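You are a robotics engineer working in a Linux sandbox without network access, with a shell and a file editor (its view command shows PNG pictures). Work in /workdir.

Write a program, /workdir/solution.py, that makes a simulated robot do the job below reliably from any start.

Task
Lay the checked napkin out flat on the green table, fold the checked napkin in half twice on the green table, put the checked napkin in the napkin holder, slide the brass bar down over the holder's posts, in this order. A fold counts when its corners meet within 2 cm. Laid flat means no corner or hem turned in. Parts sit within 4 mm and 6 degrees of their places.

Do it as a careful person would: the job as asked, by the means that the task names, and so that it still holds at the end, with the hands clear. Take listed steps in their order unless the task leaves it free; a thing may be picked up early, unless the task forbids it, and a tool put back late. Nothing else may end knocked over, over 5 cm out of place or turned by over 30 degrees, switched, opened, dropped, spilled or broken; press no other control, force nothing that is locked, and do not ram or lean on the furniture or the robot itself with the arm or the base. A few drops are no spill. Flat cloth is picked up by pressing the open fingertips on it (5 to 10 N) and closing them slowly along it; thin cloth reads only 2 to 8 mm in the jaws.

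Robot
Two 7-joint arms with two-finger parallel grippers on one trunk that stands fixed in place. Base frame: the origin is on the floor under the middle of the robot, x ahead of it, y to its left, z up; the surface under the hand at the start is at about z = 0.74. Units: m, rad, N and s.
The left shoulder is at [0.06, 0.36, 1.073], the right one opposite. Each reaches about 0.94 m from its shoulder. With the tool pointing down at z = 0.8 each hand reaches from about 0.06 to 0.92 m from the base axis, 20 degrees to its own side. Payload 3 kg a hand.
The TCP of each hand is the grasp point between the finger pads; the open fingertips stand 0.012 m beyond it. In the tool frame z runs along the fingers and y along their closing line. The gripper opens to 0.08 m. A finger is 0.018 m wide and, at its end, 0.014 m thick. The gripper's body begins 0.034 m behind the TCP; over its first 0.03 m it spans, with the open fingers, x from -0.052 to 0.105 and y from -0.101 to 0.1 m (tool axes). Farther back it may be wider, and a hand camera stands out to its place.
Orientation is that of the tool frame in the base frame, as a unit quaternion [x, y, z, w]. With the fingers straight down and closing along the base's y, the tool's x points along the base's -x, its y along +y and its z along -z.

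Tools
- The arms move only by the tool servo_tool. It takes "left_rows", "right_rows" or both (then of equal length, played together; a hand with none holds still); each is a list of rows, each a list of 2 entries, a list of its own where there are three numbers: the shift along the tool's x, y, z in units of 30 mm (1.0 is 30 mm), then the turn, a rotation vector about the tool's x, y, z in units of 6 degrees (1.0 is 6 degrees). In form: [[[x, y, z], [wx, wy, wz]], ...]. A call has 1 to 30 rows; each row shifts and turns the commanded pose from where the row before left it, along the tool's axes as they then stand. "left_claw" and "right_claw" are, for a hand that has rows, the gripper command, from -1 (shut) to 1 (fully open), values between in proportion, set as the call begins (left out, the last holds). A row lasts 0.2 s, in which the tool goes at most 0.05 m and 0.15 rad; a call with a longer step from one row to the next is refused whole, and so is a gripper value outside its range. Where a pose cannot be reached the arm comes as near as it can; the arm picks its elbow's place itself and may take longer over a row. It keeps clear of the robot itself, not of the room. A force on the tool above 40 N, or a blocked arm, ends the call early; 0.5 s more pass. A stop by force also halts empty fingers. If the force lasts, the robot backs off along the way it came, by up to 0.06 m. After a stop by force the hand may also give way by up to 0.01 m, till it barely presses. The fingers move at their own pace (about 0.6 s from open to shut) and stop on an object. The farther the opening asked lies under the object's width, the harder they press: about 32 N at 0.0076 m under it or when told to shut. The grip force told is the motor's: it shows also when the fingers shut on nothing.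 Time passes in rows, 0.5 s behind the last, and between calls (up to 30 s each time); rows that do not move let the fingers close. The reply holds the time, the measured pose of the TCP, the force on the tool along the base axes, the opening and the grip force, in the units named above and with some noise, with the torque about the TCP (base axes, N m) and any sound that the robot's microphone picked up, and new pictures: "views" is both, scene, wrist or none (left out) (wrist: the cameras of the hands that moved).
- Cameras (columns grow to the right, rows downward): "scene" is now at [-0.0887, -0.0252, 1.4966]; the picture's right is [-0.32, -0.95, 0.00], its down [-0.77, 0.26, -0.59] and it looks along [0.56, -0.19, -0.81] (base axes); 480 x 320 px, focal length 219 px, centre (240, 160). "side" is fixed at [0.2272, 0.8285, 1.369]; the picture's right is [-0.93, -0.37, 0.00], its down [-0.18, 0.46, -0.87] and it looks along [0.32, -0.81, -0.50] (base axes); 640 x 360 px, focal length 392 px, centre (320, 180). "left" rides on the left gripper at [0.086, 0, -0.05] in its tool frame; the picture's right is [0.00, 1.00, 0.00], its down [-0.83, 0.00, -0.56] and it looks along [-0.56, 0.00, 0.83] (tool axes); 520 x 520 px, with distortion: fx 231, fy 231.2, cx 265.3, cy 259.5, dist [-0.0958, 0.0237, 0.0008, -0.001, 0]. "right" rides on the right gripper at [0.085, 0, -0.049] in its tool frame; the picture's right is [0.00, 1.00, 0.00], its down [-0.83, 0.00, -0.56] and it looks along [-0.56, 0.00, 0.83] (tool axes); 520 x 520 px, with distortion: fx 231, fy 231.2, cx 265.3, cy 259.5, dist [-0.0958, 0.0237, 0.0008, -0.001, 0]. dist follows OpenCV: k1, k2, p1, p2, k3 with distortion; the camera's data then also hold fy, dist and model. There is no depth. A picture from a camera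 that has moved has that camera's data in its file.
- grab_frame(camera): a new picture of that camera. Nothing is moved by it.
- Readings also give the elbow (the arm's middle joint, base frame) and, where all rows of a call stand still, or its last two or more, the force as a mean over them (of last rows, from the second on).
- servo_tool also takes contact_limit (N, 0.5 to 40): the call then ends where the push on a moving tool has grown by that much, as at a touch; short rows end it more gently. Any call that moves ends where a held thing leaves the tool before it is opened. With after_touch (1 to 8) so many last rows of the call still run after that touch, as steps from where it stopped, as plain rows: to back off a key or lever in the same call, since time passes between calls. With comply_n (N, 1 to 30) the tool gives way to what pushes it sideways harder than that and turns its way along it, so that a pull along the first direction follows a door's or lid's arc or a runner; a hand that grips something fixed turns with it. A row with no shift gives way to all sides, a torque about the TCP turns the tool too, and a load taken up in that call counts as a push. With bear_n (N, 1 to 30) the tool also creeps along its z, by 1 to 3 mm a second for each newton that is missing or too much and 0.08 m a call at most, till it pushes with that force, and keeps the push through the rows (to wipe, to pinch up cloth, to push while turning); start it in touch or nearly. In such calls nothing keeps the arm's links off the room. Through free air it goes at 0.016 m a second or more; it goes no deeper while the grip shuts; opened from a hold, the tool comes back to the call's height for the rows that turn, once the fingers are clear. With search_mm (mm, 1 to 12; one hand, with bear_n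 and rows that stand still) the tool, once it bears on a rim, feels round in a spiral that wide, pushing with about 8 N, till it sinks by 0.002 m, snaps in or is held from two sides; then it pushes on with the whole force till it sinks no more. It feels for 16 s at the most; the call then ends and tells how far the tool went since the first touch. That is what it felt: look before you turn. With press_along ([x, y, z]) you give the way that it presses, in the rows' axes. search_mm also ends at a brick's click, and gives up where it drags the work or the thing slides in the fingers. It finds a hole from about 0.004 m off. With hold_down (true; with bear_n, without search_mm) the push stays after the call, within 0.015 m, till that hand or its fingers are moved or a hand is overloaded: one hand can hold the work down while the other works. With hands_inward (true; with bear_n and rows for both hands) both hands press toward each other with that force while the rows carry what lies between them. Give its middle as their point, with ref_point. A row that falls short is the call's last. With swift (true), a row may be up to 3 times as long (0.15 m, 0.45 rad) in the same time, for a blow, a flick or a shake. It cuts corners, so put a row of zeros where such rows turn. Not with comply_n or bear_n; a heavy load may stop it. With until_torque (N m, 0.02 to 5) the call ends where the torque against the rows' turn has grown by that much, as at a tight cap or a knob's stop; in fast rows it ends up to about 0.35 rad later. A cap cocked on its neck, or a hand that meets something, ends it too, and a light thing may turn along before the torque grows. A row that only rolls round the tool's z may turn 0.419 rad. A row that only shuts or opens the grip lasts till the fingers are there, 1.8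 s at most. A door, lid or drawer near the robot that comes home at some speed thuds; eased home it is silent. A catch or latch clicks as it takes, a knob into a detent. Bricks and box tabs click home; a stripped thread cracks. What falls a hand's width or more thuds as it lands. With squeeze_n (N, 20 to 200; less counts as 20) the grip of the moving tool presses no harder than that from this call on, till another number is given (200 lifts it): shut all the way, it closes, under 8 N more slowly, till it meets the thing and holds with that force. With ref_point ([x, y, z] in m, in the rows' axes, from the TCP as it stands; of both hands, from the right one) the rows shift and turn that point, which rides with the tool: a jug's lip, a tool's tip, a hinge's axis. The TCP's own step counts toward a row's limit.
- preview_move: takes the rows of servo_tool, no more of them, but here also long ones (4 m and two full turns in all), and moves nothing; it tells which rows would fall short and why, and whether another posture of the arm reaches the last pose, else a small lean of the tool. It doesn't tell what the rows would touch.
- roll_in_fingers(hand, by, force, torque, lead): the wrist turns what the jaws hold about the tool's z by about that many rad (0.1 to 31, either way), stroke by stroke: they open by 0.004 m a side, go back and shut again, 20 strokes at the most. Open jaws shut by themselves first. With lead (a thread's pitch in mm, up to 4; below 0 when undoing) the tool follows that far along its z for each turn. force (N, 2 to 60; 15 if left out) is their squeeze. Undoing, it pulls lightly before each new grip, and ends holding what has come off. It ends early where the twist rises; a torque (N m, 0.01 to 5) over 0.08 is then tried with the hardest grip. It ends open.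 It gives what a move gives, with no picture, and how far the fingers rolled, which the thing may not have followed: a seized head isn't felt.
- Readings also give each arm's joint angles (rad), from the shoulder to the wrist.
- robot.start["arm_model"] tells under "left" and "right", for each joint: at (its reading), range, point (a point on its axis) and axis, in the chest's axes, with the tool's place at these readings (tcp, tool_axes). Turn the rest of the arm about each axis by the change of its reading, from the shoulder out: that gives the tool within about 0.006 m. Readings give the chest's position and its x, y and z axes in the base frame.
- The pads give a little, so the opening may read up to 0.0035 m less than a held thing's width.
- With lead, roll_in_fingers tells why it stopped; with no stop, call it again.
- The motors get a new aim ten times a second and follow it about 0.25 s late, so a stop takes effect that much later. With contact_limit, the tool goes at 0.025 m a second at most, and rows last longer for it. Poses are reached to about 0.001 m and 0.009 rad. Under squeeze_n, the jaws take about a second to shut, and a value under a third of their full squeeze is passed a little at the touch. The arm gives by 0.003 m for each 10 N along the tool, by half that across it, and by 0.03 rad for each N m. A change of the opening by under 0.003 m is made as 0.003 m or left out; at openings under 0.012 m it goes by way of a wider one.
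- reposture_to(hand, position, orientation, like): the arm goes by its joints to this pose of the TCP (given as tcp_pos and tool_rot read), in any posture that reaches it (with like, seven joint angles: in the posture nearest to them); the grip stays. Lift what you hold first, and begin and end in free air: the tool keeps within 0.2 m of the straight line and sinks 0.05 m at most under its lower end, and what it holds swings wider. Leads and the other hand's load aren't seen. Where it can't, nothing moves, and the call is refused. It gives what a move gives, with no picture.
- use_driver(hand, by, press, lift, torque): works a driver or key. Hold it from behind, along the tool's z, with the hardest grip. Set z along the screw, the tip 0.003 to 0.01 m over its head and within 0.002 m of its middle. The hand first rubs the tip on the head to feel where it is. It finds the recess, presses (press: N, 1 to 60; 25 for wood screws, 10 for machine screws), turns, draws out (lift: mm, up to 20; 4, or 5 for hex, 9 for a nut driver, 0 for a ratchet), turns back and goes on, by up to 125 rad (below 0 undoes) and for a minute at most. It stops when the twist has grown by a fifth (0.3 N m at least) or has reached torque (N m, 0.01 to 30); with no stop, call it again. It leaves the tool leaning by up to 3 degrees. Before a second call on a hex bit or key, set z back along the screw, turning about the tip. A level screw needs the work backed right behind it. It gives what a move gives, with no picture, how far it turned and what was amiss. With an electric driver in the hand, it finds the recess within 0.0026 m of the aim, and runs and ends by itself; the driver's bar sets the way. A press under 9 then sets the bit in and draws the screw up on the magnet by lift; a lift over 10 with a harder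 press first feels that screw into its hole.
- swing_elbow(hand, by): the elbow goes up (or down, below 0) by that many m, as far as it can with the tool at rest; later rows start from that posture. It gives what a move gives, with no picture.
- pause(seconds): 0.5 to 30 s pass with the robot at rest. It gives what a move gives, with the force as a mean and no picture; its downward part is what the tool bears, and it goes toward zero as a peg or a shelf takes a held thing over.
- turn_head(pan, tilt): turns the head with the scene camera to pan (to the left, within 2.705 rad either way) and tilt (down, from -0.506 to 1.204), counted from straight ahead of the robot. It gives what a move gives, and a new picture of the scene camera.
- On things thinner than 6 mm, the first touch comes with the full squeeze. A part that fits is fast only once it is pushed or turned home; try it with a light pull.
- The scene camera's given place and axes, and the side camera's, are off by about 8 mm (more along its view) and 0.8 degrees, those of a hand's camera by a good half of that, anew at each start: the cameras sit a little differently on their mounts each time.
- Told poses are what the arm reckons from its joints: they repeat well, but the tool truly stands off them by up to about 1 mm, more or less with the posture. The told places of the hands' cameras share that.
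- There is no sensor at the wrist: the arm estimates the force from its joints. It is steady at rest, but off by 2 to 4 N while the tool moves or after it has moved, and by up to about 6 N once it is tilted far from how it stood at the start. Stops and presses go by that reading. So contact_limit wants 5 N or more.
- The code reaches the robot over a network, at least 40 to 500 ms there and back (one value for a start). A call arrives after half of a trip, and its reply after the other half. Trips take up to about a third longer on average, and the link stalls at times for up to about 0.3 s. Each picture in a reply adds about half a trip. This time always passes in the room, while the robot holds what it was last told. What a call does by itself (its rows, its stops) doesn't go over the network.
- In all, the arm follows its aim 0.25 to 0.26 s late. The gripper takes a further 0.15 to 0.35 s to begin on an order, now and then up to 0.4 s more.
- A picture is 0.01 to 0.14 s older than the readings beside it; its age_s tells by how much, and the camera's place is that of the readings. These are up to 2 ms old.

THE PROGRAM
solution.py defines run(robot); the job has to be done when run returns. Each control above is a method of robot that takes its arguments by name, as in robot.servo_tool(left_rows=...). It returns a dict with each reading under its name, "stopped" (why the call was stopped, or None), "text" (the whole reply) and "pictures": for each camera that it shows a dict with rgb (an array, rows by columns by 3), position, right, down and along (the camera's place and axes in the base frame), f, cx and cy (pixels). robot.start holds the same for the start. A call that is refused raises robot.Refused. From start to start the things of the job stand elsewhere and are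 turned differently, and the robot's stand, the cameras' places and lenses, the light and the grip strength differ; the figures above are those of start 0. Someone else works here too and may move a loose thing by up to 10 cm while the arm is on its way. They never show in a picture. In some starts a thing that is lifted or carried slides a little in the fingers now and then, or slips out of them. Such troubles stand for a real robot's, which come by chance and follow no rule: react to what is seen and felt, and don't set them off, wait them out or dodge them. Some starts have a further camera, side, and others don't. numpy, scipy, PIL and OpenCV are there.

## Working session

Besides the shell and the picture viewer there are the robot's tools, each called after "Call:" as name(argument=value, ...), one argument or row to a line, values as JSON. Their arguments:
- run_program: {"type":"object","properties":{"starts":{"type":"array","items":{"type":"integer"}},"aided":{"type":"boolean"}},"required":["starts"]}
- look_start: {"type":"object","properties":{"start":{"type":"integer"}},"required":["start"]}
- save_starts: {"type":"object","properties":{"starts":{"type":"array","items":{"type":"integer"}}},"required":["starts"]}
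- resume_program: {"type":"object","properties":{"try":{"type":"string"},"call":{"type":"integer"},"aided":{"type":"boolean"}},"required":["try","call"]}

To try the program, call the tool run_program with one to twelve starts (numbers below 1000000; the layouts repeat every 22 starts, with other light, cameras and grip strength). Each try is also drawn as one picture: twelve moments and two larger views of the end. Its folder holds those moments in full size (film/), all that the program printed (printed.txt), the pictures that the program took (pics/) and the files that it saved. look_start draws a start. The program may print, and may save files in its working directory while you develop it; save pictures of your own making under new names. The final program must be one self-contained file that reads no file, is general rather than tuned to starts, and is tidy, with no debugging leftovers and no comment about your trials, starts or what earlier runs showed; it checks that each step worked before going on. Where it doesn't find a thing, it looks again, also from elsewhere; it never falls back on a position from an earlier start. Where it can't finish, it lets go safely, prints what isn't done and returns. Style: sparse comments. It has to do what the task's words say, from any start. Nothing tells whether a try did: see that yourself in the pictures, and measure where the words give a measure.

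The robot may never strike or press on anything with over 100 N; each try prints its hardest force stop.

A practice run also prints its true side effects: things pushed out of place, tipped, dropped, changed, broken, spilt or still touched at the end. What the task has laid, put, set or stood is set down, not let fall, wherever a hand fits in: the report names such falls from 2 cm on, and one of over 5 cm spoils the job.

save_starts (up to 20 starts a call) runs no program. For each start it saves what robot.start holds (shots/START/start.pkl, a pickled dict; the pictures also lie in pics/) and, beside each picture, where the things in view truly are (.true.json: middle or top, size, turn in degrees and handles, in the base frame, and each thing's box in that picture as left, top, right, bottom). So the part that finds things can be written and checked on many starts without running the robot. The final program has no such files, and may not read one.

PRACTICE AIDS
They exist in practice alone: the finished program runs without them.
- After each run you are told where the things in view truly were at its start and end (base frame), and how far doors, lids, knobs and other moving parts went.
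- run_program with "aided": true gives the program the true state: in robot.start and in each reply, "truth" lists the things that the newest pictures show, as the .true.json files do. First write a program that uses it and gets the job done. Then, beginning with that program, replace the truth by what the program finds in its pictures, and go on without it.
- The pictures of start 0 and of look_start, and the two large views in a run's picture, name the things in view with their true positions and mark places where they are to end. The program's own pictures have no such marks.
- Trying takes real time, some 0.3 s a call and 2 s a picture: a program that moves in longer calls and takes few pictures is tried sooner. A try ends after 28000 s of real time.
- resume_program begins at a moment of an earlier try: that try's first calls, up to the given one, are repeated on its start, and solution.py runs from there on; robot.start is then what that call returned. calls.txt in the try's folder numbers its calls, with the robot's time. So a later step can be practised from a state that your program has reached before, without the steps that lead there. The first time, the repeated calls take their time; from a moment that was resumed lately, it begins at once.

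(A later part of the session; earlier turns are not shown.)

```bash
cd /workdir/src && cat vis.py shape.py parts.py
```

```text
class View:
    """A picture with its camera's place; 'blind' marks the pixels that the own gripper hides."""

    def __init__(self, pic, tcp=None, rot=None, gap=0.08):
        self.rgb = np.array(pic["rgb"], np.float32)
        self.told = np.array(pic["position"], float), Rot.from_matrix(np.array([pic["right"], pic["down"], pic["along"]], float).T)
        self.adjust(np.zeros(6))
        self.K = np.array([[pic["f"], 0, pic["cx"]], [0, pic.get("fy", pic["f"]), pic["cy"]], [0, 0, 1.0]])
        self.dist = np.array(pic.get("dist", np.zeros(5)), float)
        self.blind = np.zeros(self.rgb.shape[:2], np.uint8)
        if tcp is not None:
            g = gap / 2
            parts = [[(x, s * y, z) for x in (-0.016, 0.016) for y, z in shape] for s in (-1, 1) for shape in (
                [(g - 0.008, 0.018), (g + 0.02, 0.018), (g - 0.008, -0.02), (g + 0.028, -0.02)],
                [(g - 0.002, -0.01), (g + 0.026, -0.005), (g + 0.005, -0.05), (g + 0.05, -0.05)])]
            for part in parts:
                uv = self.project(tcp + rot.apply(part))[0]
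                cv2.fillConvexPoly(self.blind, cv2.convexHull(uv.round().astype(np.int32)), 1)
            self.blind[int(self.project(tcp + rot.apply([0.02, 0, -0.025]))[0][1]):] = 1
        smooth = cv2.blur(self.rgb, (5, 5))
        green = is_green(smooth) & (self.blind == 0)
        self.table = np.median(smooth[green], axis=0) if green.sum() > 500 else np.array([120.0, 145.0, 112.0])

    def tints(self, rgb):
        """How much redder, bluer and brighter than the table these colours are."""
        (red, blue), (red0, blue0) = hues(rgb), hues(self.table)
        return red - red0, blue - blue0, rgb[..., 1] / self.table[1]

    def adjust(self, mount):
        """Puts the camera off its told place by a shift and a turn in its own axes."""
        (p, rot), self.adjusted = self.told, mount.any()
        self.p, self.R = p + rot.apply(mount[:3]), (rot * Rot.from_rotvec(mount[3:])).as_matrix()
        return self

    def project(self, points):
        c = (np.asarray(points) - self.p) @ self.R
        z = np.maximum(c[..., 2], 1e-4)
        x, y = c[..., 0] / z, c[..., 1] / z
        r2 = np.minimum(x * x + y * y, 4.0)
        k1, k2, p1, p2, k3 = self.dist
        k = 1 + r2 * (k1 + r2 * (k2 + r2 * k3))
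        u = x * k + 2 * p1 * x * y + p2 * (r2 + 2 * x * x)
        v = y * k + 2 * p2 * x * y + p1 * (r2 + 2 * y * y)
        uv = np.stack([self.K[0, 0] * u + self.K[0, 2], self.K[1, 1] * v + self.K[1, 2]], -1)
        return np.clip(uv, -2000, 2000), (c[..., 2] > 0.005) & (r2 < 4.0)

    def sample(self, points):
        uv, ahead = self.project(points)
        uv = uv.astype(np.float32)
        rgb = cv2.remap(self.rgb, uv, None, cv2.INTER_LINEAR)
        blind = cv2.remap(self.blind, uv, None, cv2.INTER_NEAREST, borderMode=cv2.BORDER_CONSTANT, borderValue=1)
        return rgb, ahead & (blind == 0)


class Grid:
    """A level raster; rows run along x and columns along y."""

    def __init__(self, centre, size, res):
        self.res = res
        self.shape = tuple(int(s / res) for s in np.broadcast_to(size, 2))
        self.origin = np.array(centre[:2], float) - res * (np.array(self.shape) - 1) / 2
        self.xy = self.origin + res * np.stack(np.indices(self.shape), -1)

    def at(self, z):
        return np.dstack([self.xy, np.full(self.shape, z)])

    def world(self, col_row):
        return self.origin + self.res * np.asarray(col_row, float)[..., ::-1]

    def pixel(self, xy):
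        return ((np.asarray(xy)[..., :2] - self.origin) / self.res)[..., ::-1]


def disc(radius):
    return cv2.getStructuringElement(cv2.MORPH_ELLIPSE, (2 * int(radius) + 1,) * 2)


def grow(mask, radius):
    return cv2.dilate(mask.astype(np.uint8), disc(radius)) > 0


def shrink(mask, radius):
    return cv2.erode(mask.astype(np.uint8), disc(radius)) > 0


def hues(rgb):
    rgb = np.asarray(rgb, np.float32) + 3
    return np.log(rgb[..., 0] / rgb[..., 1]), np.log(rgb[..., 2] / rgb[..., 1])


def is_green(rgb):
    red, blue = hues(rgb)
    return (red < -0.06) & (blue < -0.02) & (rgb[..., 1] > 30)


def cloth_mask(view, grid, z):
    """The napkin's silhouette on a level raster, and the cells of the raster that the view covers.
    Over wood, only what lies between its red checks counts."""
    rgb, seen = view.sample(grid.at(z))
    red, blue, _ = view.tints(cv2.GaussianBlur(rgb, (0, 0), 0.0008 / grid.res))
    checks = seen & (red > 0.65) & (blue > 0.1 - 0.2 * red) & (rgb[..., 0] > 30)
    checks = grow(shrink(checks, 0.002 / grid.res + 0.5), 0.002 / grid.res + 0.5)
    wood = (cv2.blur(blue, (5, 5)) < -0.12 - 0.1 * red) | (z > TABLE + 0.01)
    near = grow(checks, 0.03 / grid.res)
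    body = shrink(grow(checks, 0.02 / grid.res), 0.02 / grid.res)
    mask = seen & near & ((red > 0.14) | (body & (rgb[..., 0] > 245))) & (body | ~wood)
    mask = shrink(grow(shrink(mask, 1), 4), 3)
    labels, n = ndimage.label(mask)
    if not (checks & mask).any():
        return np.zeros_like(mask), seen
    best = np.argmax(np.bincount(labels[checks & mask]))
    return ndimage.binary_fill_holes(labels == best), seen


SIDE = 0.33
CHECK = SIDE / 28
BITE = 0.06


class Outline:
    """The napkin's silhouette as a closed line (anticlockwise, 2 mm steps), with the run of its checks."""

    def __init__(self, view, centre, z, size=(0.7, 0.9)):
        self.view = view
        self.grid = grid = Grid(centre, size, 0.0015)
        self.mask, seen = cloth_mask(view, grid, z)
        self.area = self.mask.sum() * grid.res ** 2
        self.share = self.area / SIDE ** 2
        self.found = self.share > 0.02
        if not self.found:
            return
        seen[[0, -1]] = seen[:, [0, -1]] = False
        self.whole = not (grow(self.mask, 2) & ~seen).any()
        self.centre = grid.xy[self.mask].mean(0)
        self.rgb = view.sample(grid.at(z))[0]
        line = max(cv2.findContours(self.mask.astype(np.uint8), cv2.RETR_EXTERNAL, cv2.CHAIN_APPROX_NONE)[0], key=len)
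        line = ndimage.gaussian_filter1d(grid.world(line[:, 0]), 1.0, axis=0, mode="wrap")
        if cross(line, np.roll(line, -1, 0)).sum() < 0:
            line = line[::-1]
        line = np.vstack([line, line[:1]])
        run = np.r_[0, np.cumsum(np.linalg.norm(np.diff(line, axis=0), axis=1))]
        self.line = np.stack([np.interp(np.arange(0, run[-1], 0.002), run, c) for c in line.T], 1)
        self.depth = (ndimage.distance_transform_edt(self.mask) - ndimage.distance_transform_edt(~self.mask)) * grid.res
        self.stripes = np.sqrt(np.maximum(view.tints(self.rgb)[0] - 0.15, 0))
        xx, xy, yy = (ndimage.gaussian_filter(self.stripes, 2, order=order) for order in ((2, 0), (1, 1), (0, 2)))
        weave = (xx - yy + 2j * xy) ** 2 * (self.depth > 0.007)
        self.weave = ndimage.gaussian_filter(weave, 7) / (ndimage.gaussian_filter(np.abs(weave), 7) + 1e-12)

    def read(self, image, xy):
        col, row = np.moveaxis(self.grid.pixel(xy), -1, 0)
        return ndimage.map_coordinates(image, [np.atleast_1d(row), np.atleast_1d(col)], order=1)

    def askew(self, xy, direction):
        """The angle between a direction and the checks at these places, in degrees."""
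        return abs(wrap(np.degrees(np.angle(self.read(self.weave, xy).mean())) / 4 - heading(direction), 90))

    def is_smooth(self):
        """Tells whether the checks run along the outline's sides nearly everywhere."""
        along = (self.weave * np.exp(-4j * np.radians(heading(self.sides()[1])))).real
        log('   smooth %.2f' % np.percentile(along[self.depth > 0.012], 5))  #dev
        return np.percentile(along[self.depth > 0.012], 5) > 0.17

    def tips(self):
        """The convex vertices; 'score' tells how much each looks like one of the napkin's own corners."""
        line, n = self.line, len(self.line)
        back, ahead = np.roll(line, 11, 0) - line, np.roll(line, -11, 0) - line
        angle = np.degrees(np.arctan2(cross(ahead, back), (ahead * back).sum(1))) % 360
        tips = []
        for i in np.flatnonzero((angle <= ndimage.minimum_filter1d(angle, 19, mode="wrap")) & (angle < 158)):
            arms = [line[(i + s * np.arange(3, 19)) % n] for s in (1, -1)]
            (p, a, bend_a), (q, b, bend_b) = fit_line(arms[0]), fit_line(arms[1])
            opening = np.degrees(np.arctan2(cross(a, b), a @ b)) % 360
            at = p + a * cross(q - p, b) / cross(a, b) if 40 < opening < 140 else line[i]
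            blunt = norm(at - line[i])
            at = at if blunt < 0.008 else line[i]
            inward = towards(heading(a) + opening / 2)
            skew = np.hypot(self.askew(at + 0.025 * a + 0.012 * inward, a), self.askew(at + 0.025 * b + 0.012 * inward, b))
            cost = ((opening - 90) / 20) ** 2 + (skew / 20) ** 2 + (blunt / 0.009) ** 2 + ((bend_a + bend_b) / 0.005) ** 2
            tips.append(dict(at=at, index=i, ahead=a, back=b, inward=inward, opening=opening, blunt=blunt, score=np.exp(-cost)))
        return tips

    def hems(self, tips):
        """Pairs of tips with the cloth to the left of their chord, and the log odds that one whole hem joins them."""
        line, n, cells = self.line, len(self.line), self.grid.xy[self.mask]
        tangent = (np.roll(line, -6, 0) - np.roll(line, 6, 0)) @ [1, 1j]
        tangent /= np.abs(tangent) + 1e-9
        along_checks = (self.read(self.weave, line + 0.014 * np.c_[-tangent.imag, tangent.real]) / tangent ** 4).real
        bulk = [np.sum(np.linalg.norm(cells - tip["at"], axis=1) < 0.06) * self.grid.res ** 2 / (np.pi * 0.03 ** 2) for tip in tips]
        for a, bulk_a in zip(tips, bulk):
            for b, bulk_b in zip(tips, bulk):
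                arc = (a["index"] + np.arange((b["index"] - a["index"]) % n)) % n
                along = unit(b["at"] - a["at"])
                if 0.19 < norm(b["at"] - a["at"]) < 0.42 and np.mean(cross(cells - a["at"], along) > 0) < 0.35:
                    bulge = max(cross(line[arc] - a["at"], along).max(), 0)
                    yield a, b, (1.1 + 1.7 * (a["score"] + b["score"]) - 1.45 * (bulk_a + bulk_b) - 19 * bulge
                                 - 14 * abs(0.002 * len(arc) - SIDE) + 1.8 * along_checks[arc[8:-8]].mean())

    def bite(self, target, closing):
        """The place near the target where both open fingertips stand well on the cloth."""
        shifts = np.mgrid[-0.04:0.041:0.002, -0.04:0.041:0.002].reshape(2, -1).T
        cost = np.linalg.norm(shifts, axis=1)
        for side in (-1, 1):
            cost += 1.5 * np.maximum(0.008 - self.read(self.depth, target + shifts + side * (BITE / 2 + 0.005) * towards(closing)), 0)
        return target + shifts[cost.argmin()]

    def inside(self, start, way, depth):
        """The first place that lies this deep within the outline, on a ray that begins a little before start."""
        ray = start + np.outer(np.arange(-0.04, 0.12, 0.001), way)
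        return ray[np.argmax(self.read(self.depth, ray) >= depth)]

    def halfway(self, a, b):
        """The place between two hems that has equally many checks to either side, and the number of all these checks."""
        along, run = unit(b - a), np.arange(0, norm(b - a), 0.001)
        band = a + run[:, None, None] * along + np.linspace(-CHECK, CHECK, 12)[:, None] * left_of(along)
        profile = self.read(self.stripes, band).mean(1)
        wave = (profile - ndimage.gaussian_filter1d(profile, 15)) * np.exp(-1j * np.pi * run / CHECK)
        count = np.unwrap(np.angle(ndimage.gaussian_filter1d(wave, 14, mode="constant"))) / np.pi + run / CHECK + 0.5
        return a + along * np.interp(round((count[0] + count[-1]) / 2), count, run), count[-1] - count[0]

    def corners(self, first):
        """The outline's four outermost places, anticlockwise from the one that lies most in the direction first."""
        box = np.roll(self.box(), -np.argmax(self.box() @ first), 0)
        return np.array([self.line[np.argmax(self.line @ (box[i] - box[i - 2]))] for i in range(4)])

    def sides(self):
        box = self.box()
        return sorted((box[1] - box[0], box[2] - box[1]), key=norm)

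    def box(self):
        """The corners of the smallest rectangle round the outline, anticlockwise."""
        corners = cv2.boxPoints(cv2.minAreaRect((self.line * 1000).astype(np.float32))).astype(float) / 1000
        return corners if cross(corners[1] - corners[0], corners[2] - corners[1]) > 0 else corners[::-1]


def fit_line(points):
    middle = points.mean(0)
    along = np.linalg.svd(points - middle, full_matrices=False)[2][0]
    along = along if along @ (points[-1] - points[0]) > 0 else -along
    return middle, along, np.std(cross(points - middle, along))


BOARD, FLOOR, RIM, POST_TOP = TABLE + np.array([0.01, 0.016, 0.034, 0.078])
SEATED = RIM + 0.014
INSIDE, POST = 0.103, 0.114
LYING = np.array([0.02, 0.02, 0.005, 0.003, 0.003, 0.1])
HELD = np.array([0.005, 0.003, 0.001, 0.003, 0.05, 0.002])


def level(degrees):
    return Rot.from_euler("z", degrees, degrees=True)


def walnut(red, blue, light):
    return np.clip((red - 0.28) / 0.1, 0, 1) * np.clip((1 - light) / 0.3, 0, 1)


def brass(red, blue, light):
    return np.maximum(np.clip((-0.25 - blue) / 0.2, 0, 1) * (light > 0.35) * (red < 0.55), np.clip((light - 1.2) / 0.2, 0, 1))


def rectangle(length, width, span=0.4, sunk=0.0):
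    """Points on the ends and the sides of a face that has its length along x, each with its outward normal."""
    ends = [((s * length / 2, y, 0), (s, 0, 0)) for s in (-1, 1) for y in np.linspace(-0.45, 0.45, int(width / 0.005)) * width]
    return ends + [((x, s * width / 2, -sunk), (0, s, 0)) for s in (-1, 1) for x in np.linspace(-span, span, 40) * length]


def hole(x):
    return [(xyz((x, 0) + 0.0056 * towards(a), 0), xyz(-towards(a), 0)) for a in range(0, 360, 20)]


class Part:
    """A rigid thing, known by the edges of its top face, its colour, and the colour steps that show its edges."""

    def __init__(self, edges, likeness, steps):
        self.points, self.normals = np.array(edges).transpose(1, 0, 2)
        self.likeness, self.steps = likeness, np.array(steps).T

    def probe(self, view, pos, rot, offsets):
        places = pos + (self.points + np.reshape(offsets, (-1, 1, 1)) * self.normals) @ rot.as_matrix().T
        return (places,) + view.sample(places)

    def sight(self, view, pos, rot, reach):
        """Rays in the camera's axes to the edges found near the part's own, and their weights."""
        offsets = np.linspace(-reach, reach, 2 * int(reach / 0.0002) + 1)
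        places, rgb, seen = self.probe(view, pos, rot, offsets)
        change = np.linalg.norm(ndimage.gaussian_filter1d(rgb / view.table @ self.steps, 3, axis=0, order=1).clip(0), axis=2)
        change *= seen.all(0) * (1 - 0.4 * (offsets[:, None] / reach) ** 2)
        return (places[change.argmax(0), np.arange(len(self.points))] - view.p) @ view.R, np.minimum(change.max(0) / 0.008, 1)

    def misses(self, view, sighting, pos, rot):
        rays, camera = rot.inv().apply(sighting[0] @ view.R.T), rot.inv().apply(view.p - pos)
        return sighting[1] * ((camera + rays * (self.points - camera)[:, 2:] / rays[:, 2:] - self.points) * self.normals).sum(1)

    def fit(self, view, pos, rot, slack, reaches=(0.008, 0.004, 0.002)):
        """Refines a pose, which may be off by slack in its own shifts and turns; also tells how well each edge point agrees."""
        def pose(x):
            return pos + rot.apply((x * slack)[:3]), rot * Rot.from_rotvec((x * slack)[3:])
        x = np.zeros(6)
        for reach in reaches:
            sighting = self.sight(view, *pose(x), reach)
            x = optimize.least_squares(lambda x: np.r_[np.arcsinh(self.misses(view, sighting, *pose(x)) * 4 / reach), x], x).x
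        return pose(x) + (sighting[1] * (abs(self.misses(view, sighting, *pose(x))) < 0.001),)

    def find(self, view, low, high):
        """The middle of the top face and the heading of its length, if the part lies in view between these heights."""
        grid, half = Grid(view.p, 0.9, 0.004), self.points.max(0)
        x, y = (np.indices((81, 81)) - 40) * grid.res
        guesses, found = [], [(0, None, None)]
        for z in np.arange(low, high, 0.008):
            rgb, seen = view.sample(grid.at(z))
            likeness = seen * self.likeness(*view.tints(rgb))
            for angle in range(0, 180, 3):
                c, s = towards(angle)
                out = np.maximum(abs(c * x + s * y) - half[0], abs(c * y - s * x) - half[1])
                within, around = (out < 0) & (out > -0.01), (out > 0) & (out < 0.01)
                score = cv2.filter2D(likeness, -1, within / within.sum() - around / around.sum(), borderType=cv2.BORDER_CONSTANT)
                guesses.append((score.max(), xyz(grid.xy.reshape(-1, 2)[score.argmax()], z), angle))
        for _, pos, angle in sorted(guesses, key=lambda guess: -guess[0])[:8]:
            pos, rot, agrees = self.fit(view, pos, level(angle), LYING)
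            within, around = self.likeness(*view.tints(self.probe(view, pos, rot, (-0.003, 0.003))[1])).mean(1)
            if low < pos[2] < high:
                found.append((agrees.mean() * (within - around), pos, wrap(heading(rot.apply([1, 0, 0])) - 90, 180) + 90))
        score, pos, angle = max(found, key=lambda entry: entry[0])
        log('   part %.2f %.2f' % (max(g[0] for g in guesses), score), pos, angle)  #dev
        return (pos, angle) if score > 0.35 else None


ANY_STEP = np.r_[np.eye(3), -np.eye(3)] / 3
HOLDER = Part(rectangle(0.249, 0.226, sunk=0.007), walnut, [(-0.58, 1, 0)])
BAR = Part(rectangle(0.258, 0.026) + hole(-POST) + hole(POST), brass, ANY_STEP)
BAR_END = Part([edge for edge in rectangle(0.257, 0.025, span=0.48) + hole(-POST) if edge[0][0] < -0.1], brass, ANY_STEP)


def find_holder_in(view):
    leeway = 0.009 if view.adjusted else 0.025
    return HOLDER.find(view, RIM - leeway, RIM + leeway)


def find_bar_in(view):
    return BAR.find(view, TABLE + 0.008, POST_TOP + 0.02)


def find_held_bar(view, pos, rot):
    """The pose of the bar's top face, by the end and the hole next to the camera, if it lies near this pose."""
    def contrast(pose):
        rgb = BAR_END.probe(view, *pose, (-0.0008, 0.0008))[1]
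        return np.minimum(np.linalg.norm(np.diff(np.log(rgb + 10), axis=0), axis=2), 0.6).mean()
    guesses = [(pos + rot.apply([x, y, 0]), rot * Rot.from_euler("y", pitch, degrees=True))
               for x in np.arange(-0.025, 0.0251, 0.001) for y in (-0.001, 0, 0.001) for pitch in range(-12, 13, 2)]
    pose = BAR_END.fit(view, *max(guesses, key=contrast), HELD, (0.003, 0.002, 0.001))[:2]
    log('   contrast %.2f' % contrast(pose))  #dev
    return pose if contrast(pose) > 0.45 else None


def find_mount(views, pos, angle):
    """How the camera sits off its told place, from views of the holder out of different poses of the hand."""
    found = [(view, find_holder_in(view.adjust(np.zeros(6)))) for view in views]
    sightings = [(view, HOLDER.sight(view, pose[0], level(pose[1]), 0.002)) for view, pose in found if pose and abs(pose[1] - angle) < 5]
    if len(sightings) < 3:
        return None

    def misses(x):
        pose = xyz(pos[:2] + x[6:8], RIM), level(angle + np.degrees(x[8]))
        terms = [0.5 * np.arcsinh(HOLDER.misses(view.adjust(x[:6]), sighting, *pose) / 0.001) for view, sighting in sightings]
        return np.concatenate(terms + [x[:6] / [0.004, 0.004, 0.008, 0.008, 0.008, 0.008]])
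    return optimize.least_squares(misses, np.zeros(9), x_scale=0.005).x[:6]
```

```bash
cd /workdir/src && cat station.py && cat xlib.py
```

```text
# The napkin is laid along a track beside the holder, where both hands reach: U runs along it and W from left to right.
ACROSS = -60.0
U, W = towards(ACROSS + 90), towards(ACROSS)
PARKED = {"left": np.array([0.42, 0.35, TABLE + 0.27]), "right": np.array([0.45, -0.4, TABLE + 0.3])}
CAMERA = np.array([0.086, 0, -0.05])


class Failed(Exception):
    pass


class Station:
    """The robot at the table: finds the things there and gets the hands about."""

    def __init__(self, robot):
        self.bot = Bot(robot)
        self.holder = self.bar = None
        self.napkin = np.array([0.55, -0.6])

    def arcs(self, goals):
        """Ways up, across and down to the goals."""
        ways = {}
        for hand, (p, rot) in goals.items():
            here, top = self.bot.pos(hand), TABLE + 0.13
            out = here[:2] - SHOULDER[hand]
            ways[hand] = [(xyz(SHOULDER[hand] + unit(out) * max(norm(out), 0.37), max(here[2], top)), None),
                          (xyz(p, max(p[2], top)), rot), (p, rot)]
        return ways

    def go(self, goals):
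        """Takes empty hands to poses in free air, and untwists the arms where that is needed."""
        bot = self.bot
        if goals:
            bot.move(self.arcs(goals), **claws(goals, 0.08))
        for hand, (p, rot) in goals.items():
            if norm(bot.pos(hand) - p) > 0.015:
                bot.move(self.arcs({hand: (p, rot)}))
            if norm(bot.pos(hand) - p) > 0.015 or abs(bot.s[hand + "_joint angles"][2]) > 0.7:
                log('REPOSTURE', hand, bot.pos(hand), p)  #dev
                bot.reposture(hand, p, rot)

    def alone(self, hand):
        """The goal that takes the other hand out of this one's way, unless it is there already."""
        other = HANDS[hand == "left"]
        return {other: (PARKED[other], tool(ACROSS * (other == "left")))} if norm(self.bot.pos(other) - PARKED[other]) > 0.015 else {}

    def look(self, xy, height, yaw=0, hand="right"):
        """A picture by the hand's camera from above this place."""
        rot = tool(yaw, -16 * towards(yaw))
        self.go({**self.alone(hand), hand: (xyz(xy, TABLE + height) - rot.apply(CAMERA), rot)})
        return self.bot.view(hand)

    def overhead(self, xy, hand="right"):
        """The place nearest to xy over which the hand's camera can stand."""
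        out = xy - SHOULDER[hand]
        return SHOULDER[hand] + unit(out) * np.clip(norm(out), 0.32, 0.64)

    def locate(self, name, finder, places, height):
        """Looks from one place after the other until the thing shows, and then measures it from straight above."""
        for xy in places:
            for _ in range(3):
                pose = finder(self.look(self.overhead(xy), height))
                if not pose:
                    break
                if norm(self.overhead(pose[0][:2]) - self.overhead(xy)) < 0.02:
                    log('FOUND', name, pose, miss(self.bot, name, pose))  #dev
                    return pose
                xy = pose[0][:2]
        raise Failed(f"the {name} was not found")

    def find_holder(self):
        places = [self.holder[0][:2]] if self.holder else []
        places += [np.array(xy) for xy in ((0.45, -0.05), (0.6, -0.1), (0.45, 0.15), (0.45, -0.3), (0.6, -0.4), (0.5, -0.65))]
        self.holder = self.locate("napkin holder", find_holder_in, places, 0.32)

    def find_bar(self):
        places = [self.bar[0][:2]] if self.bar else []
        places += [self.in_holder(x, y) for x, y in ((-0.16, 0), (0, 0), (-0.1, -0.2), (-0.1, 0.15), (0.15, 0), (0.1, -0.25))]
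        self.bar = self.locate("brass bar", find_bar_in, places, 0.27)

    def find_layout(self):
        self.go(self.alone("right"))
        self.find_holder()
        poses = ((0.05, 0.06, 0.34, 0), (-0.05, 0.05, 0.27, 170), (0.04, -0.07, 0.35, 90), (-0.06, -0.05, 0.28, 0))
        mount = find_mount([self.look(self.in_holder(x, y), height, yaw) for x, y, height, yaw in poses], *self.holder)
        log('MOUNT', mount)  #dev
        if mount is not None:
            self.bot.mount["right"] = mount
        self.find_holder()
        self.find_bar()
        beside = self.in_holder(0, -0.3)
        edge = table_edge(self.look(self.overhead(beside - [0.1, 0]), 0.38), beside, -X)
        self.front = min(edge[0], self.bar[0][0])
        self.lay_track()

    def look_again(self):
        """Follows the holder and the bar, should they have been moved; the napkin may hide them."""
        for find in (self.find_holder, self.find_bar):
            with contextlib.suppress(Failed):
                find()
        self.lay_track()

    def lay_track(self):
        passing = self.holder[0][:2] + 0.214 * W
        self.near = passing + U * (max(0.293, self.front + 0.028) - passing[0]) / U[0]
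        log('LAYOUT', self.front, self.near)  #dev

    def in_holder(self, x, y):
        """A place by the holder's own axes: its posts stand on y."""
        pos, angle = self.holder
        return pos[:2] + x * towards(angle - 90) + y * towards(angle)

    def holder_xy(self, p):
        return level(90 - self.holder[1]).apply(xyz(p, RIM) - self.holder[0])[:2]

    def track(self, along, across):
        return self.near + along * U + across * W

    def surface(self, xy):
        return FLOOR if abs(self.holder_xy(xy)).max() < INSIDE else TABLE

    def survey(self):
        """The napkin's outline."""
        others = [self.track(0.2, 0.15), self.track(0.1, 0.45), self.holder[0][:2], self.track(0.5, 0.3), self.track(0.5, -0.1)]
        for xy in [self.napkin] + others:
            for height in (0.38, 0.42, 0.5):
                hand = "left" if norm(xy - SHOULDER["right"]) > max(norm(xy - SHOULDER["left"]), 0.66) else "right"
                shape = Outline(self.look(self.overhead(xy, hand), height, hand=hand), self.overhead(xy, hand), self.surface(xy) + 0.002)
                if not shape.found:
                    break
                xy = self.napkin = shape.centre
                if shape.whole or height == 0.5:
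                    corners(self.bot)  #dev
                    return shape
        raise Failed("the napkin was not found")

    def is_clear(self, poses):
        """Tells whether a gripper in these poses keeps off the holder, its board and the bar."""
        spans = [((x, -0.12, RIM - 0.007), (x, 0.12, RIM - 0.007)) for x in (-0.113, -INSIDE, INSIDE, 0.113)]
        for side in (-1, 1):
            spans += [((-0.113, side * y, RIM), (0.113, side * y, RIM)) for y in (INSIDE, 0.125)]
            spans += [((0, side * POST, RIM), (0, side * POST, POST_TOP)), ((-0.19, side * 0.15, BOARD), (0.118, side * 0.15, BOARD))]
        points = [np.linspace(*(xyz(self.in_holder(x, y), z) for x, y, z in span), 20) for span in spans]
        points = np.vstack(points + [self.bar[0] + np.outer(np.linspace(-0.135, 0.135, 20), xyz(towards(self.bar[1]), 0))])
        for p, rot in poses:
            x, y, z = rot.inv().apply(points - p).T
            body = (z < -0.029) & (((abs(x + 0.008) < 0.05) & (abs(y) < 0.106)) | ((x > 0) & (x < 0.111) & (abs(y) < 0.022)))
            if (body | ((z < 0.016) & (abs(x) < 0.016) & (abs(y) < 0.058))).any():
                return False
        return True

    def fits(self, ways):
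        """Tells whether the arms can go these ways without meeting anything."""
        return all(map(self.is_clear, self.bot.paths(ways, 0.012, 8).values())) and self.bot.can(ways)


def table_edge(view, xy, way):
    """Where the table ends, followed this way from a place on it."""
    ray = xy + np.outer(np.arange(0, 0.4, 0.001), way)
    band = ray[:, None] + np.outer(np.linspace(-0.15, 0.15, 100), left_of(way))
    rgb, seen = view.sample(np.dstack([band, np.full(band.shape[:2], TABLE)]))
    red, blue, _ = view.tints(cv2.blur(rgb, (3, 3)))
    green = (seen & (abs(red) < 0.1) & (abs(blue) < 0.12)).mean(1) > 0.25
    return ray[::-1][ndimage.binary_opening(green, iterations=15)[::-1].argmax()]

import time,pickle
np.set_printoptions(precision=3,suppress=True,linewidth=250,legacy='1.25')
T0=time.time()
DEV=dict(moves=80,real=2400,bar=False,each=lambda b,g:0,at=lambda tag:0)
LOG=open('log.txt','w')
def log(*a):
    print(*a,file=LOG,flush=True)
def thing(b,name):
    return next((t for t in b.s.get('truth',None) or [] if t['name']==name and 'centre' in t),None)
def st(b,tag):
    log(tag,'t%.0f'%b.s['t'],*[f"| {h[0]} {b.pos(h)} Fz{b.force(h)[2]} g{b.gap(h)} {b.s[h+'_grip_force']}" for h in HANDS if norm(b.pos(h)-PARKED[h])>.02])
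def corners(b):
    n=thing(b,'checked napkin')
    if n: log('     K call',NCALL[0],'real %.0f'%(time.time()-T0),n['own_corners'],n['lies_open'],'top',n['top_z'])
    else: log('     K call',NCALL[0],'real %.0f'%(time.time()-T0),'[[]] 0 top')
def gaps(b,tag,look=True):
    if 'truth' not in b.s: return
    if look: b.view('right')
    n=thing(b,'checked napkin')
    if n:
        k=np.array(n['own_corners']); u=np.c_[[U,W,[0,0]],UP]; near=[(i,m) for i in range(4) for m in range(i) if norm(k[i]-k[m])<.12]
        log('   GAPS',tag,'max %.0f'%max([0]+[1000*norm((k[i]-k[m])[:2]) for i,m in near]),*['%d%d%s'%(i,m,(u@(k[i]-k[m])*1000).round().astype(int).tolist()) for i,m in near],'top',n['top_z'],'at',n['centre'][:2])
def miss(b,name,pose):
    t=thing(b,name)
    return t and np.r_[(pose[0]-t['centre'])[:2]*1000,(pose[0][2]-t['centre'][2])*1000,wrap(pose[1]-t['yaw'],180)].round(1)
def bar_off(b):
    if 'truth' not in b.s: return
    b.view('right'); t,h=thing(b,'brass bar'),thing(b,'napkin holder')
    return t and h and (np.subtract(t['centre'],h['centre'])*1000,wrap(t['yaw']-h['yaw'],90))
_call=Bot.call
NCALL=[0]
def _logged(self,name,**a):
    r=_call(self,name,**a); NCALL[0]+=1
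    extra=[l for l in r['text'].split('\n') if not l.startswith(('t:','left_','right_','chest','head','left joints allow','right joints allow','stops so far'))]
    if extra and name!='grab_frame': log('   !!',NCALL[0],name,r['t'],' / '.join(extra)[:220])
    return r
Bot.call=_logged
NPIC=[0]
def draw(o,tips=(),tag='',extra=()):
    if not o.found: return
    im=o.rgb.clip(0,255).astype(np.uint8).copy()
    for t in tips:
        c=tuple(o.grid.pixel(t['at']).round().astype(int).tolist())
        cv2.circle(im,c,4,(0,0,255) if t['score']>.3 else (255,255,0),1); cv2.putText(im,'%.0f'%(100*t['score']),(c[0]+5,c[1]),0,.6,(0,0,0),2)
    for p in extra: cv2.drawMarker(im,tuple(o.grid.pixel(p).round().astype(int).tolist()),(0,255,255),0,13,2)
    r,c=o.grid.pixel(o.centre)[::-1]
    im=cv2.getRectSubPix(im,(380,380),(float(c),float(r)))
    cv2.imwrite('d%02d_%s.png'%(NPIC[0],tag),im[:,:,::-1]); NPIC[0]+=1
NKEEP=[0]
def keep(b,view,tag):
    pickle.dump(dict({k:(v.astype(np.uint8) if k=='rgb' else v) for k,v in view.__dict__.items()},truth=b.s.get('truth')),open('k%02d_%s.pkl'%(NKEEP[0],tag),'wb')); NKEEP[0]+=1
```

```bash
cd /workdir/src && cat cloth.py
```

```text
class Cloth(Station):
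    """The ways to handle cloth. Grips give, for each hand, the fingertips' place and the rotation."""

    def __init__(self, robot):
        super().__init__(robot)
        self.missed, self.unloaded = [], {}

    def grip(self, hand, xy, yaw, partner=None, slide=0):
        """The grip at this place, or None if the hand can't set both fingertips down there and then slide so far."""
        rot = stance(hand, xyz(xy, self.surface(xy) + 0.012), yaw, partner)
        if xy[0] < self.front + 0.02 or abs(rot.apply([0, 1, 0])[2]) > 0.03 or norm(yaw_lean(rot)[1]) > 28:
            return None
        return (np.array(xy), rot) if self.is_clear([(tip_at(p, self.surface(xy), rot), rot) for p in (xy, xy + slide)]) else None

    def single_grip(self, xy, closing, hand="right"):
        yaw = either_way(hand, xy, closing)
        return self.grip(hand, xy, yaw) or self.grip(hand, xy, comfortable(hand, xy, yaw + 180))

    def double_grip(self, ends, shape=None, slide=0, slack=0):
        """Grips at both ends that close across the line between them, within slack degrees, with the cameras facing apart
        where they can. Given the outline, they may shift a little to get a hold."""
        chord = heading(ends[1] - ends[0])
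        if not -135 < chord < -20 or norm(ends[1] - SHOULDER["right"]) < 0.39:
            return None
        grips = {}
        for hand, end, other, yaws in zip(HANDS, ends, ends[::-1], ((chord, chord - 180), (chord + 180, chord))):
            for yaw in (comfortable(hand, end, yaw + off) for off in sorted(range(-slack, slack + 1, 15), key=abs) for yaw in yaws):
                if not grips.get(hand) and abs(wrap(yaw - chord, 180)) < slack + 5 and self.grip(hand, end, yaw, other, slide):
                    grips[hand] = self.grip(hand, shape.bite(end, yaw + 90) if shape else end, yaw, other)
            if not grips.get(hand):
                return None
        return grips if not shape or norm(grips["left"][0] - grips["right"][0]) > 0.16 else None

    def over(self, grips, *heights):
        return {hand: [(tip_at(xy, self.surface(xy) + z, rot), rot) for z in heights] for hand, (xy, rot) in grips.items()}

    def approach(self, grips):
        return self.arcs({hand: way[0] for hand, way in self.over(grips, 0.06).items()})

    def reachable(self, grips):
        return bool(grips) and self.fits({hand: self.approach(grips)[hand] + way for hand, way in self.over(grips, 0.004).items()})

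    def touch(self, grips, opening, force):
        arrived = self.bot.move(self.approach(grips), **claws(grips, opening))
        if arrived:
            self.bot.move(self.over(grips, 0.02, 0.011), step=0.03)
            self.press(grips, force)
        return arrived

    def press(self, grips, force):
        """Sets the fingertips on the cloth with this force."""
        bot = self.bot
        bot.move(self.over(grips, 0.0075))
        self.unloaded = {hand: bot.roll(hand) for hand in grips}
        bot.move({hand: (bot.pos(hand) - (0.005 + 0.00025 * force) * UP, None) for hand in grips}, step=0.003)
        self.balance(grips, force, 7)

    def balance(self, hands, force, tries):
        """Makes each hand press with this force, and rolls it until both its fingers bear alike."""
        bot = self.bot
        _, rolls = 0, {}  #dev
        for _ in range(tries):
            rolls = {hand: bot.roll(hand) - self.unloaded[hand] for hand in hands}
            if all(abs(force - bot.force(hand)[2]) < 1 + 0.1 * force and abs(rolls[hand]) < 0.0012 for hand in hands):
                break
            self.unloaded = {hand: bot.roll(hand) for hand in hands}
            bot.move({hand: (bot.pos(hand) + self.sink(hand, force), bot.rot(hand) * Rot.from_rotvec([-rolls[hand], 0, 0]))
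                      for hand in hands}, step=0.002)
        st(bot, 'touch%d %s %s' % (_, *(np.array([1000 * x for x in v]).round(0) for v in (map(bot.roll, hands), rolls.values()))))  #dev

    def holds(self, hands, least=0.0008):
        return all(self.bot.gap(hand) > least for hand in hands)

    def pinch(self, grips, gaps=(BITE,), force=12, anchor=(0, 0), least=0.0008):
        """Gathers cloth between the fingertips, closing through these gaps, and lifts it a little.
        With an anchor, a level direction, the finger on that side stays put while the other one comes to it."""
        bot, anchor = self.bot, xyz(anchor, 0)
        if not self.touch(grips, gaps[0], force):
            self.missed += [xy for xy, _ in grips.values()]
            return False
        for wider, gap in zip(gaps, [*gaps[1:], 0]):
            shifts = np.outer((0.3, 0.7, 1, 1) if anchor.any() else [0], anchor) * (wider - max(gap, 0.004)) / 2
            if not bot.shift(grips, *shifts, **claws(grips, gap)):
                bot.move({hand: (bot.pos(hand) + self.sink(hand, force), None) for hand in grips})
            if gap:
                self.balance(grips, force, DEV.get('bal', 3))
            DEV['each'](bot, gap)  #dev
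        for _ in range(3):
            if any(bot.gap(hand) > 0.008 for hand in grips):
                bot.jaws(grips, 0)
        st(bot, 'shut')  #dev
        held = self.holds(grips, least)
        bot.shift(grips, held * (0.03 * UP + 0.02 * anchor), step=0.01)
        st(bot, 'lift')  #dev
        if held and self.holds(grips):
            self.missed = []
            return True
        log('MISS')  #dev
        self.missed += [xy for hand, (xy, _) in grips.items() if not self.holds([hand], least)]
        bot.move(self.over(grips, 0.006), step=0.01)
        self.let_go(grips, gaps[0])
        return False

    def let_go(self, hands, opening=0.07, away=(0, 0)):
        self.bot.jaws(hands, opening)
        self.bot.shift(hands, xyz(away, 0) * 0.015 + 0.01 * UP, xyz(away, 0) * 0.03 + 0.05 * UP, step=0.02)

    def stroke(self, grips, opening, shift, turn=0):
        """Presses the fingertips on the cloth and slides it over the table."""
        bot = self.bot
        if self.touch(grips, opening, 10):
            bot.move({hand: (bot.pos(hand) + xyz(shift, 0), level(turn) * bot.rot(hand)) for hand in grips}, step=0.02, turn=6)
            st(bot, 'stroked')  #dev
            DEV['at']('stroked')  #dev
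            bot.shift(grips, 0.05 * UP, step=0.025)

    def sink(self, hand, force):
        """The shift that makes the hand press with this force."""
        return -np.clip(0.00025 * (force - self.bot.force(hand)[2]), -0.004, 0.004) * UP

    def smooth(self, grips, way, force):
        """Sets the shut fingertips down and opens them: one holds the cloth, while the other strokes it this way."""
        bot = self.bot
        self.press(grips, force)
        for opening in np.linspace(0.004, 0.08, 5)[1:]:
            bot.move({hand: [(bot.pos(hand) + self.sink(hand, force) + xyz(0.0095 * part * way, 0), None) for part in (0.3, 0.7, 1, 1)]
                      for hand in grips}, **claws(grips, opening))
        st(self.bot, 'smoothed')  #dev
        bot.shift(grips, 0.05 * UP)

    def chord(self):
        return (self.bot.tips("right") - self.bot.tips("left"))[:2]

    def abreast(self, stations):
        """Ways for both hands through stations: the left fingertips' place and height, and the heading to the right ones."""
        ways = {hand: [] for hand in HANDS}
        for left, z, across in stations:
            ends = left, left + norm(self.chord()) * towards(across)
            for hand, xy, other in zip(HANDS, ends, ends[::-1]):
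                yaw = yaw_lean(self.bot.rot(hand))[0] + across - heading(self.chord())
                rot = stance(hand, xyz(xy, TABLE + z + 0.012), comfortable(hand, xy, yaw), other)
                ways[hand].append((tip_at(xy, TABLE + z, rot), rot))
        return ways

    def carry(self, stations, step):
        return self.bot.move(self.abreast(stations), step=step)

    def lay(self, ways, step):
        """Goes down these ways; after a stop it still goes on to their ends, so that nothing is let go from high up."""
        if not self.bot.move(ways, step=step):
            self.bot.move({hand: way[-1] for hand, way in ways.items()}, step=step)
        st(self.bot, 'laid')  #dev

    def first_fitting(self, plans):
        """The first of these lists of stations that both hands can go through."""
        return next((stations for stations in plans if self.fits(self.abreast(stations))), plans[-1])


class Flattening(Cloth):
    """Opens the napkin step by step: by one tip while no hem shows, then by the ends of a hem."""

    def __init__(self, robot):
        super().__init__(robot)
        self.moves_left = 80
        self.moves_left = DEV['moves']  #dev
        self.released, self.trailing = [], np.zeros(2)

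    def doubt(self, xy):
        return sum(norm(xy - other) < 0.015 for other in self.missed)

    def corners(self, shape):
        """Near left, near right, far right and far left."""
        return shape.corners(-U - W)

    def best_tip(self, hand, shape, tips):
        """The most promising grip for this hand alone, with the score of its tip, or None."""
        options = []
        middle = [dict(at=shape.centre - 0.045 * towards(a), inward=towards(a), score=-1) for a in (0, 45, 90, 135)]
        for tip in tips + middle:
            closing = heading(tip["inward"])
            grip = self.single_grip(shape.bite(tip["at"] + 0.045 * tip["inward"], closing), closing, hand)
            if grip:
                cramped = max(0.43 - norm(grip[0] - SHOULDER[hand]), 0)
                worth = tip["score"] + 3 * norm(tip["at"] - shape.centre) - 0.5 * self.doubt(grip[0]) - 5 * cramped
                options.append((worth - 0.7 * tip.get("held", 0), grip, tip["score"]))
        return max(options, key=lambda option: option[0])[1:] if options else None

    def trail(self, shape, tips):
        """Lifts the napkin by one tip and lays it down trailing, with its lowest corner on the track.
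        What only the left hand reaches, it brings to the track."""
        bot, way, tail = self.bot, towards(-68), self.track(0.19, 0.015)
        hand = "right" if self.best_tip("right", shape, tips) else "left"
        if not self.best_tip(hand, shape, tips):
            raise Failed("the napkin lies out of reach")
        grip, score = self.best_tip(hand, shape, tips)
        draw(shape, tips, 'trail', [grip[0]])  #dev
        self.go(self.alone(hand))
        if not self.pinch({hand: grip}):
            return
        stations = ((-0.12, 0.47), (0.01, 0.37), (0.26, 0.09), (0.35, 0.03), (0.39, 0.017))
        stations = stations if hand == "right" else ((-0.05, 0.47), (0.04, 0.35), (0.04, 0.04))
        poses = [(p, stance(hand, p, 25 if hand == "right" else ACROSS)) for p in (xyz(tail + s * way, TABLE + z) for s, z in stations)]
        bot.move({hand: [(bot.pos(hand) + (0.2 if shape.centre[1] < tail[1] else 0.35) * UP, None), poses[0]]})
        self.lay({hand: poses[1:]}, 0.035)
        self.released, self.trailing = [(bot.pos(hand)[:2], score)], np.zeros(2)
        self.let_go([hand], away=way)
        self.napkin = tail + 0.2 * way

    def pairs(self, shape, tips, diagonals):
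        """Ways to hold the napkin in two hands, the most promising first."""
        offers = []
        for a, b, odds in shape.hems(tips):
            along = unit(b["at"] - a["at"])
            odds -= (1.5 if shape.share > 0.6 else 0.5) * (left_of(along) @ self.trailing)
            offers.append((a, b, odds, [(0.024, inset) for inset in ((0.04,) if shape.share < 0.55 else (0.057, 0.07, 0.04))]))
        for a, b in itertools.combinations(tips if diagonals else [], 2):
            if norm(b["at"] - a["at"]) > 0.32:
                offers.append((a, b, 2 * (a["score"] + b["score"]) + 10 * min(norm(b["at"] - a["at"]), 0.4) - 7.5, [(0.04, 0)]))
        pairs = []
        for a, b, odds, insets in sorted(offers, key=lambda offer: -offer[2])[:8]:
            along = unit(b["at"] - a["at"])
            for short, inset in insets:
                ends = [(tip["at"] + short * sense * along + inset * left_of(along), tip["score"]) for tip, sense in ((a, 1), (b, -1))]
                ends, scores = zip(*sorted(ends, key=lambda end: end[0] @ towards(-75)))
                grips = self.double_grip(ends, shape, slack=30)
                if grips:
                    odds -= 1.5 * sum(self.doubt(xy) for xy, _ in grips.values())
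                    break
            pairs.append(dict(odds=odds, ends=ends, scores=scores, grips=grips, hem=inset > 0, body=np.sign((ends[1] - ends[0]) @ along)))
        return sorted(pairs, key=lambda pair: -pair["odds"] - 1.2 * bool(pair["grips"]))

    def raise_taut(self, height, most):
        """Lifts what both hands hold and draws the right hand away until it is taut."""
        bot, left, clear = self.bot, self.bot.tips("left")[:2], self.track(0.2, 0)
        self.carry([(left + 0.3 * (clear - left), 0.4 * height, heading(self.chord())), (clear, height, ACROSS)], 0.045)
        out = xyz(unit(self.chord()), 0)
        if most > norm(self.chord()) and self.holds(HANDS):
            if not bot.shift(["right"], out * (most - norm(self.chord())), step=0.01, contact_limit=6):
                bot.shift(["right"], -0.01 * out)
        log('   span %.3f' % norm(self.chord()))  #dev

    def spread(self, pair, opened, body):
        """Hangs the napkin between both hands and lays it down, trailing toward the far end (body 1) or the near end (-1)."""
        if not self.pinch(pair["grips"], (0.045 if opened else BITE,)):
            return False
        height = 0.29 if opened else 0.35
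        self.raise_taut(height, 0.32 if opened else 0.41)
        way = ((0, height), (0.025, height - 0.035), (height - 0.08, 0.085))
        way += ((0.305, 0.06), (0.275, 0.013)) if opened else ((0.35, 0.04), (0.41, 0.025), (0.44, 0.008))
        plans = [[(self.track(scale * (0.44 - s if body > 0 else s + 0.01), across), z, ACROSS) for s, z in way]
                 for scale in (1, 0.95, 0.88, 0.8) for across in (0.04, 0.024, 0.055)]
        stations = self.first_fitting(plans)
        log('   stations', stations[0][0], stations[-1][0])  #dev
        self.carry(stations[:1], 0.035)
        DEV['at']('hang')  #dev
        self.lay(self.abreast(stations[1:]), 0.025)
        DEV['at']('laid')  #dev
        self.released = [(self.bot.pos(hand)[:2], score) for hand, score in zip(HANDS, pair["scores"])]
        self.let_go(HANDS, 0.06, away=body * U if opened else -body * U)
        self.trailing = body * U
        self.napkin = stations[-1][0] + 0.14 * W + 0.08 * body * U
        return opened

    def draw_out(self, shape, way, distance, both):
        """Draws the napkin this way along the track by its leading hem, which pulls out the pleat that the grips have left."""
        corners = self.corners(shape)
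        left, right = corners[:2] if way @ U < 0 else corners[:1:-1]
        across = unit(right - left)
        ends = [shape.inside(p, -way, 0) + 0.005 * way for p in (left + 0.035 * across, right - 0.06 * across)]
        self.napkin, self.released = shape.centre + 0.5 * distance * way, []
        for shift in np.outer((1, 0.85, 0.7) if both else (), distance * way):
            goals = self.double_grip([xy + shift for xy in ends], slide=-shift, slack=15)
            grips = goals and {hand: (xy - shift, rot) for hand, (xy, rot) in goals.items()}
            if self.reachable(goals) and self.reachable(grips):
                draw(shape, [], 'drag', ends); log('   drag', norm(shift))  #dev
                return self.stroke(grips, 0.004, shift)
        xy = shape.inside((left + right) / 2, -way, 0.002)
        grip = self.single_grip(xy, heading(across))
        draw(shape, [], 'pull', [xy])  #dev
        if grip and self.single_grip(xy + distance * way, heading(across)):
            self.stroke({"right": grip}, 0.08, distance * way)

    def fetch(self, shape, pair):
        """Draws the napkin over the table by one end of the pair, until both hands can reach the pair."""
        for distance, i, turn in itertools.product(np.arange(0.04, 0.3, 0.03), (0, 1), (0, -20, 20, -40, 40, -60, 60, -80, 80)):
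            xy, other = pair["ends"][i], pair["ends"][1 - i]
            out, axle = heading(xy - shape.centre), xy + 1.33 * (shape.centre - xy)
            goal = xy + distance * towards(out + turn)
            swing = wrap(heading(goal - axle) - out)
            follower = goal + norm(other - xy) * towards(heading(other - xy) + swing)
            if not (-0.01 < (goal - self.near) @ W < 0.04 and 0.05 < (goal - self.near) @ U < 0.36
                    and -115 < heading(follower - goal) < -35 and self.double_grip([goal, follower])):
                continue
            closing = heading(other - xy) + 90
            grip = self.single_grip(shape.bite(xy, closing), closing)
            if not grip or self.doubt(grip[0]):
                continue
            draw(shape, [], 'fetch%.1f' % pair['odds'], [*pair['ends'], goal])  #dev
            if self.pinch({"right": grip}):
                rot = tool(comfortable("right", goal, yaw_lean(grip[1])[0] + swing))
                self.lay(self.over({"right": (goal, rot)}, 0.015, 0.006), 0.02)
                self.released, self.trailing = [(goal, pair["scores"][i])], np.zeros(2)
                self.let_go(["right"], away=unit(goal - axle))
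                self.napkin = shape.centre + goal - xy
            return True
        return False

    def is_unfolded(self, shape):
        """Tells whether all checks show along all four hems."""
        corners, counts = self.corners(shape), []
        for a, b in zip(corners, np.roll(corners, -1, 0)):
            along = unit(b - a)
            counts.append(shape.halfway(*(shape.inside(p + 0.03 * left_of(along), way, 0) for p, way in ((a, along), (b, -along))))[1])
        log('   counts', np.array(counts))  #dev
        return min(counts) > SIDE / CHECK - 0.6

    def is_flat(self, shape, tips):
        corners = self.corners(shape)
        sides = np.linalg.norm(corners - np.roll(corners, 1, 0), axis=1)
        diagonals = np.linalg.norm(corners[:2] - corners[2:], axis=1)
        sharp = [any(tip["blunt"] < 0.008 and norm(tip["at"] - corner) < 0.012 for tip in tips) for corner in corners]
        if shape.share > 0.9: log('flat?', sides, diagonals, '%.3f' % shape.share, np.array([min(tips, key=lambda t: norm(t['at'] - c))['blunt'] for c in corners]) * 1000, sharp)  #dev
        return (shape.share > 0.965 and sides.min() > SIDE - 0.016 and diagonals.min() > 1.414 * SIDE - 0.022
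                and all(sharp) and self.is_unfolded(shape))

    def flatten(self, usable):
        """Goes on until the napkin lies flat and usable gives something for its outline, which is then returned."""
        stale, best, draws = 0, 0, 0
        while True:
            shape = self.survey()
            tips = shape.tips()
            log('SURVEY', self.moves_left, 'share %.3f' % shape.share, 'stale', stale)  #dev
            result = self.is_flat(shape, tips) and usable(shape)
            if result:
                draw(shape, tips, 'FLAT')  #dev
                return result
            if not self.moves_left or time.time() - T0 > DEV['real']: draw(shape, tips, 'end'); self.moves_left = 0  #dev
            if not self.moves_left:
                raise Failed("the napkin did not come to lie flat")
            self.moves_left -= 1
            if draws and shape.share > (0.62 if draws == 2 else 0.85):
                draws -= 1
                self.draw_out(shape, *((-self.trailing, 0.11, True) if draws else (self.trailing, 0.07, False)))
                continue
            for xy, score in self.released if tips else ():
                tip = min(tips, key=lambda tip: norm(tip["at"] - xy) - 0.3 * norm(tip["at"] - shape.centre))
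                tip.update(score=max(tip["score"], 0.8 * score), held=True)
            if shape.share > best + 0.08:
                stale, best = min(stale, 1), shape.share
            opened, draws = shape.share > 0.55, 0
            least = (-3.5 if stale < 9 else 9) if opened else (-3, -2.5, -1.5, 0, 9)[min(stale, 4)]
            for pair in self.pairs(shape, tips, diagonals=not stale and shape.share < 0.62)[:5]:
                log('pair %.1f' % pair['odds'], pair['hem'], pair['body'], *pair['ends'], bool(pair['grips']))  #dev
                if pair["odds"] < least:
                    continue
                if self.reachable(pair["grips"]):
                    draw(shape, tips, ('diag' if not pair['hem'] else 'near' if pair['body'] > 0 else 'far') + '%.1f' % pair['odds'], [g[0] for g in pair['grips'].values()])  #dev
                    opened &= pair["hem"]
                    draws = 2 * self.spread(pair, opened, pair["body"] if opened else -1)
                elif pair["odds"] < -1 or not self.fetch(shape, pair):
                    continue
                stale += 1
                break
            else:
                self.trail(shape, tips)
                stale, best = 0, 0
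```

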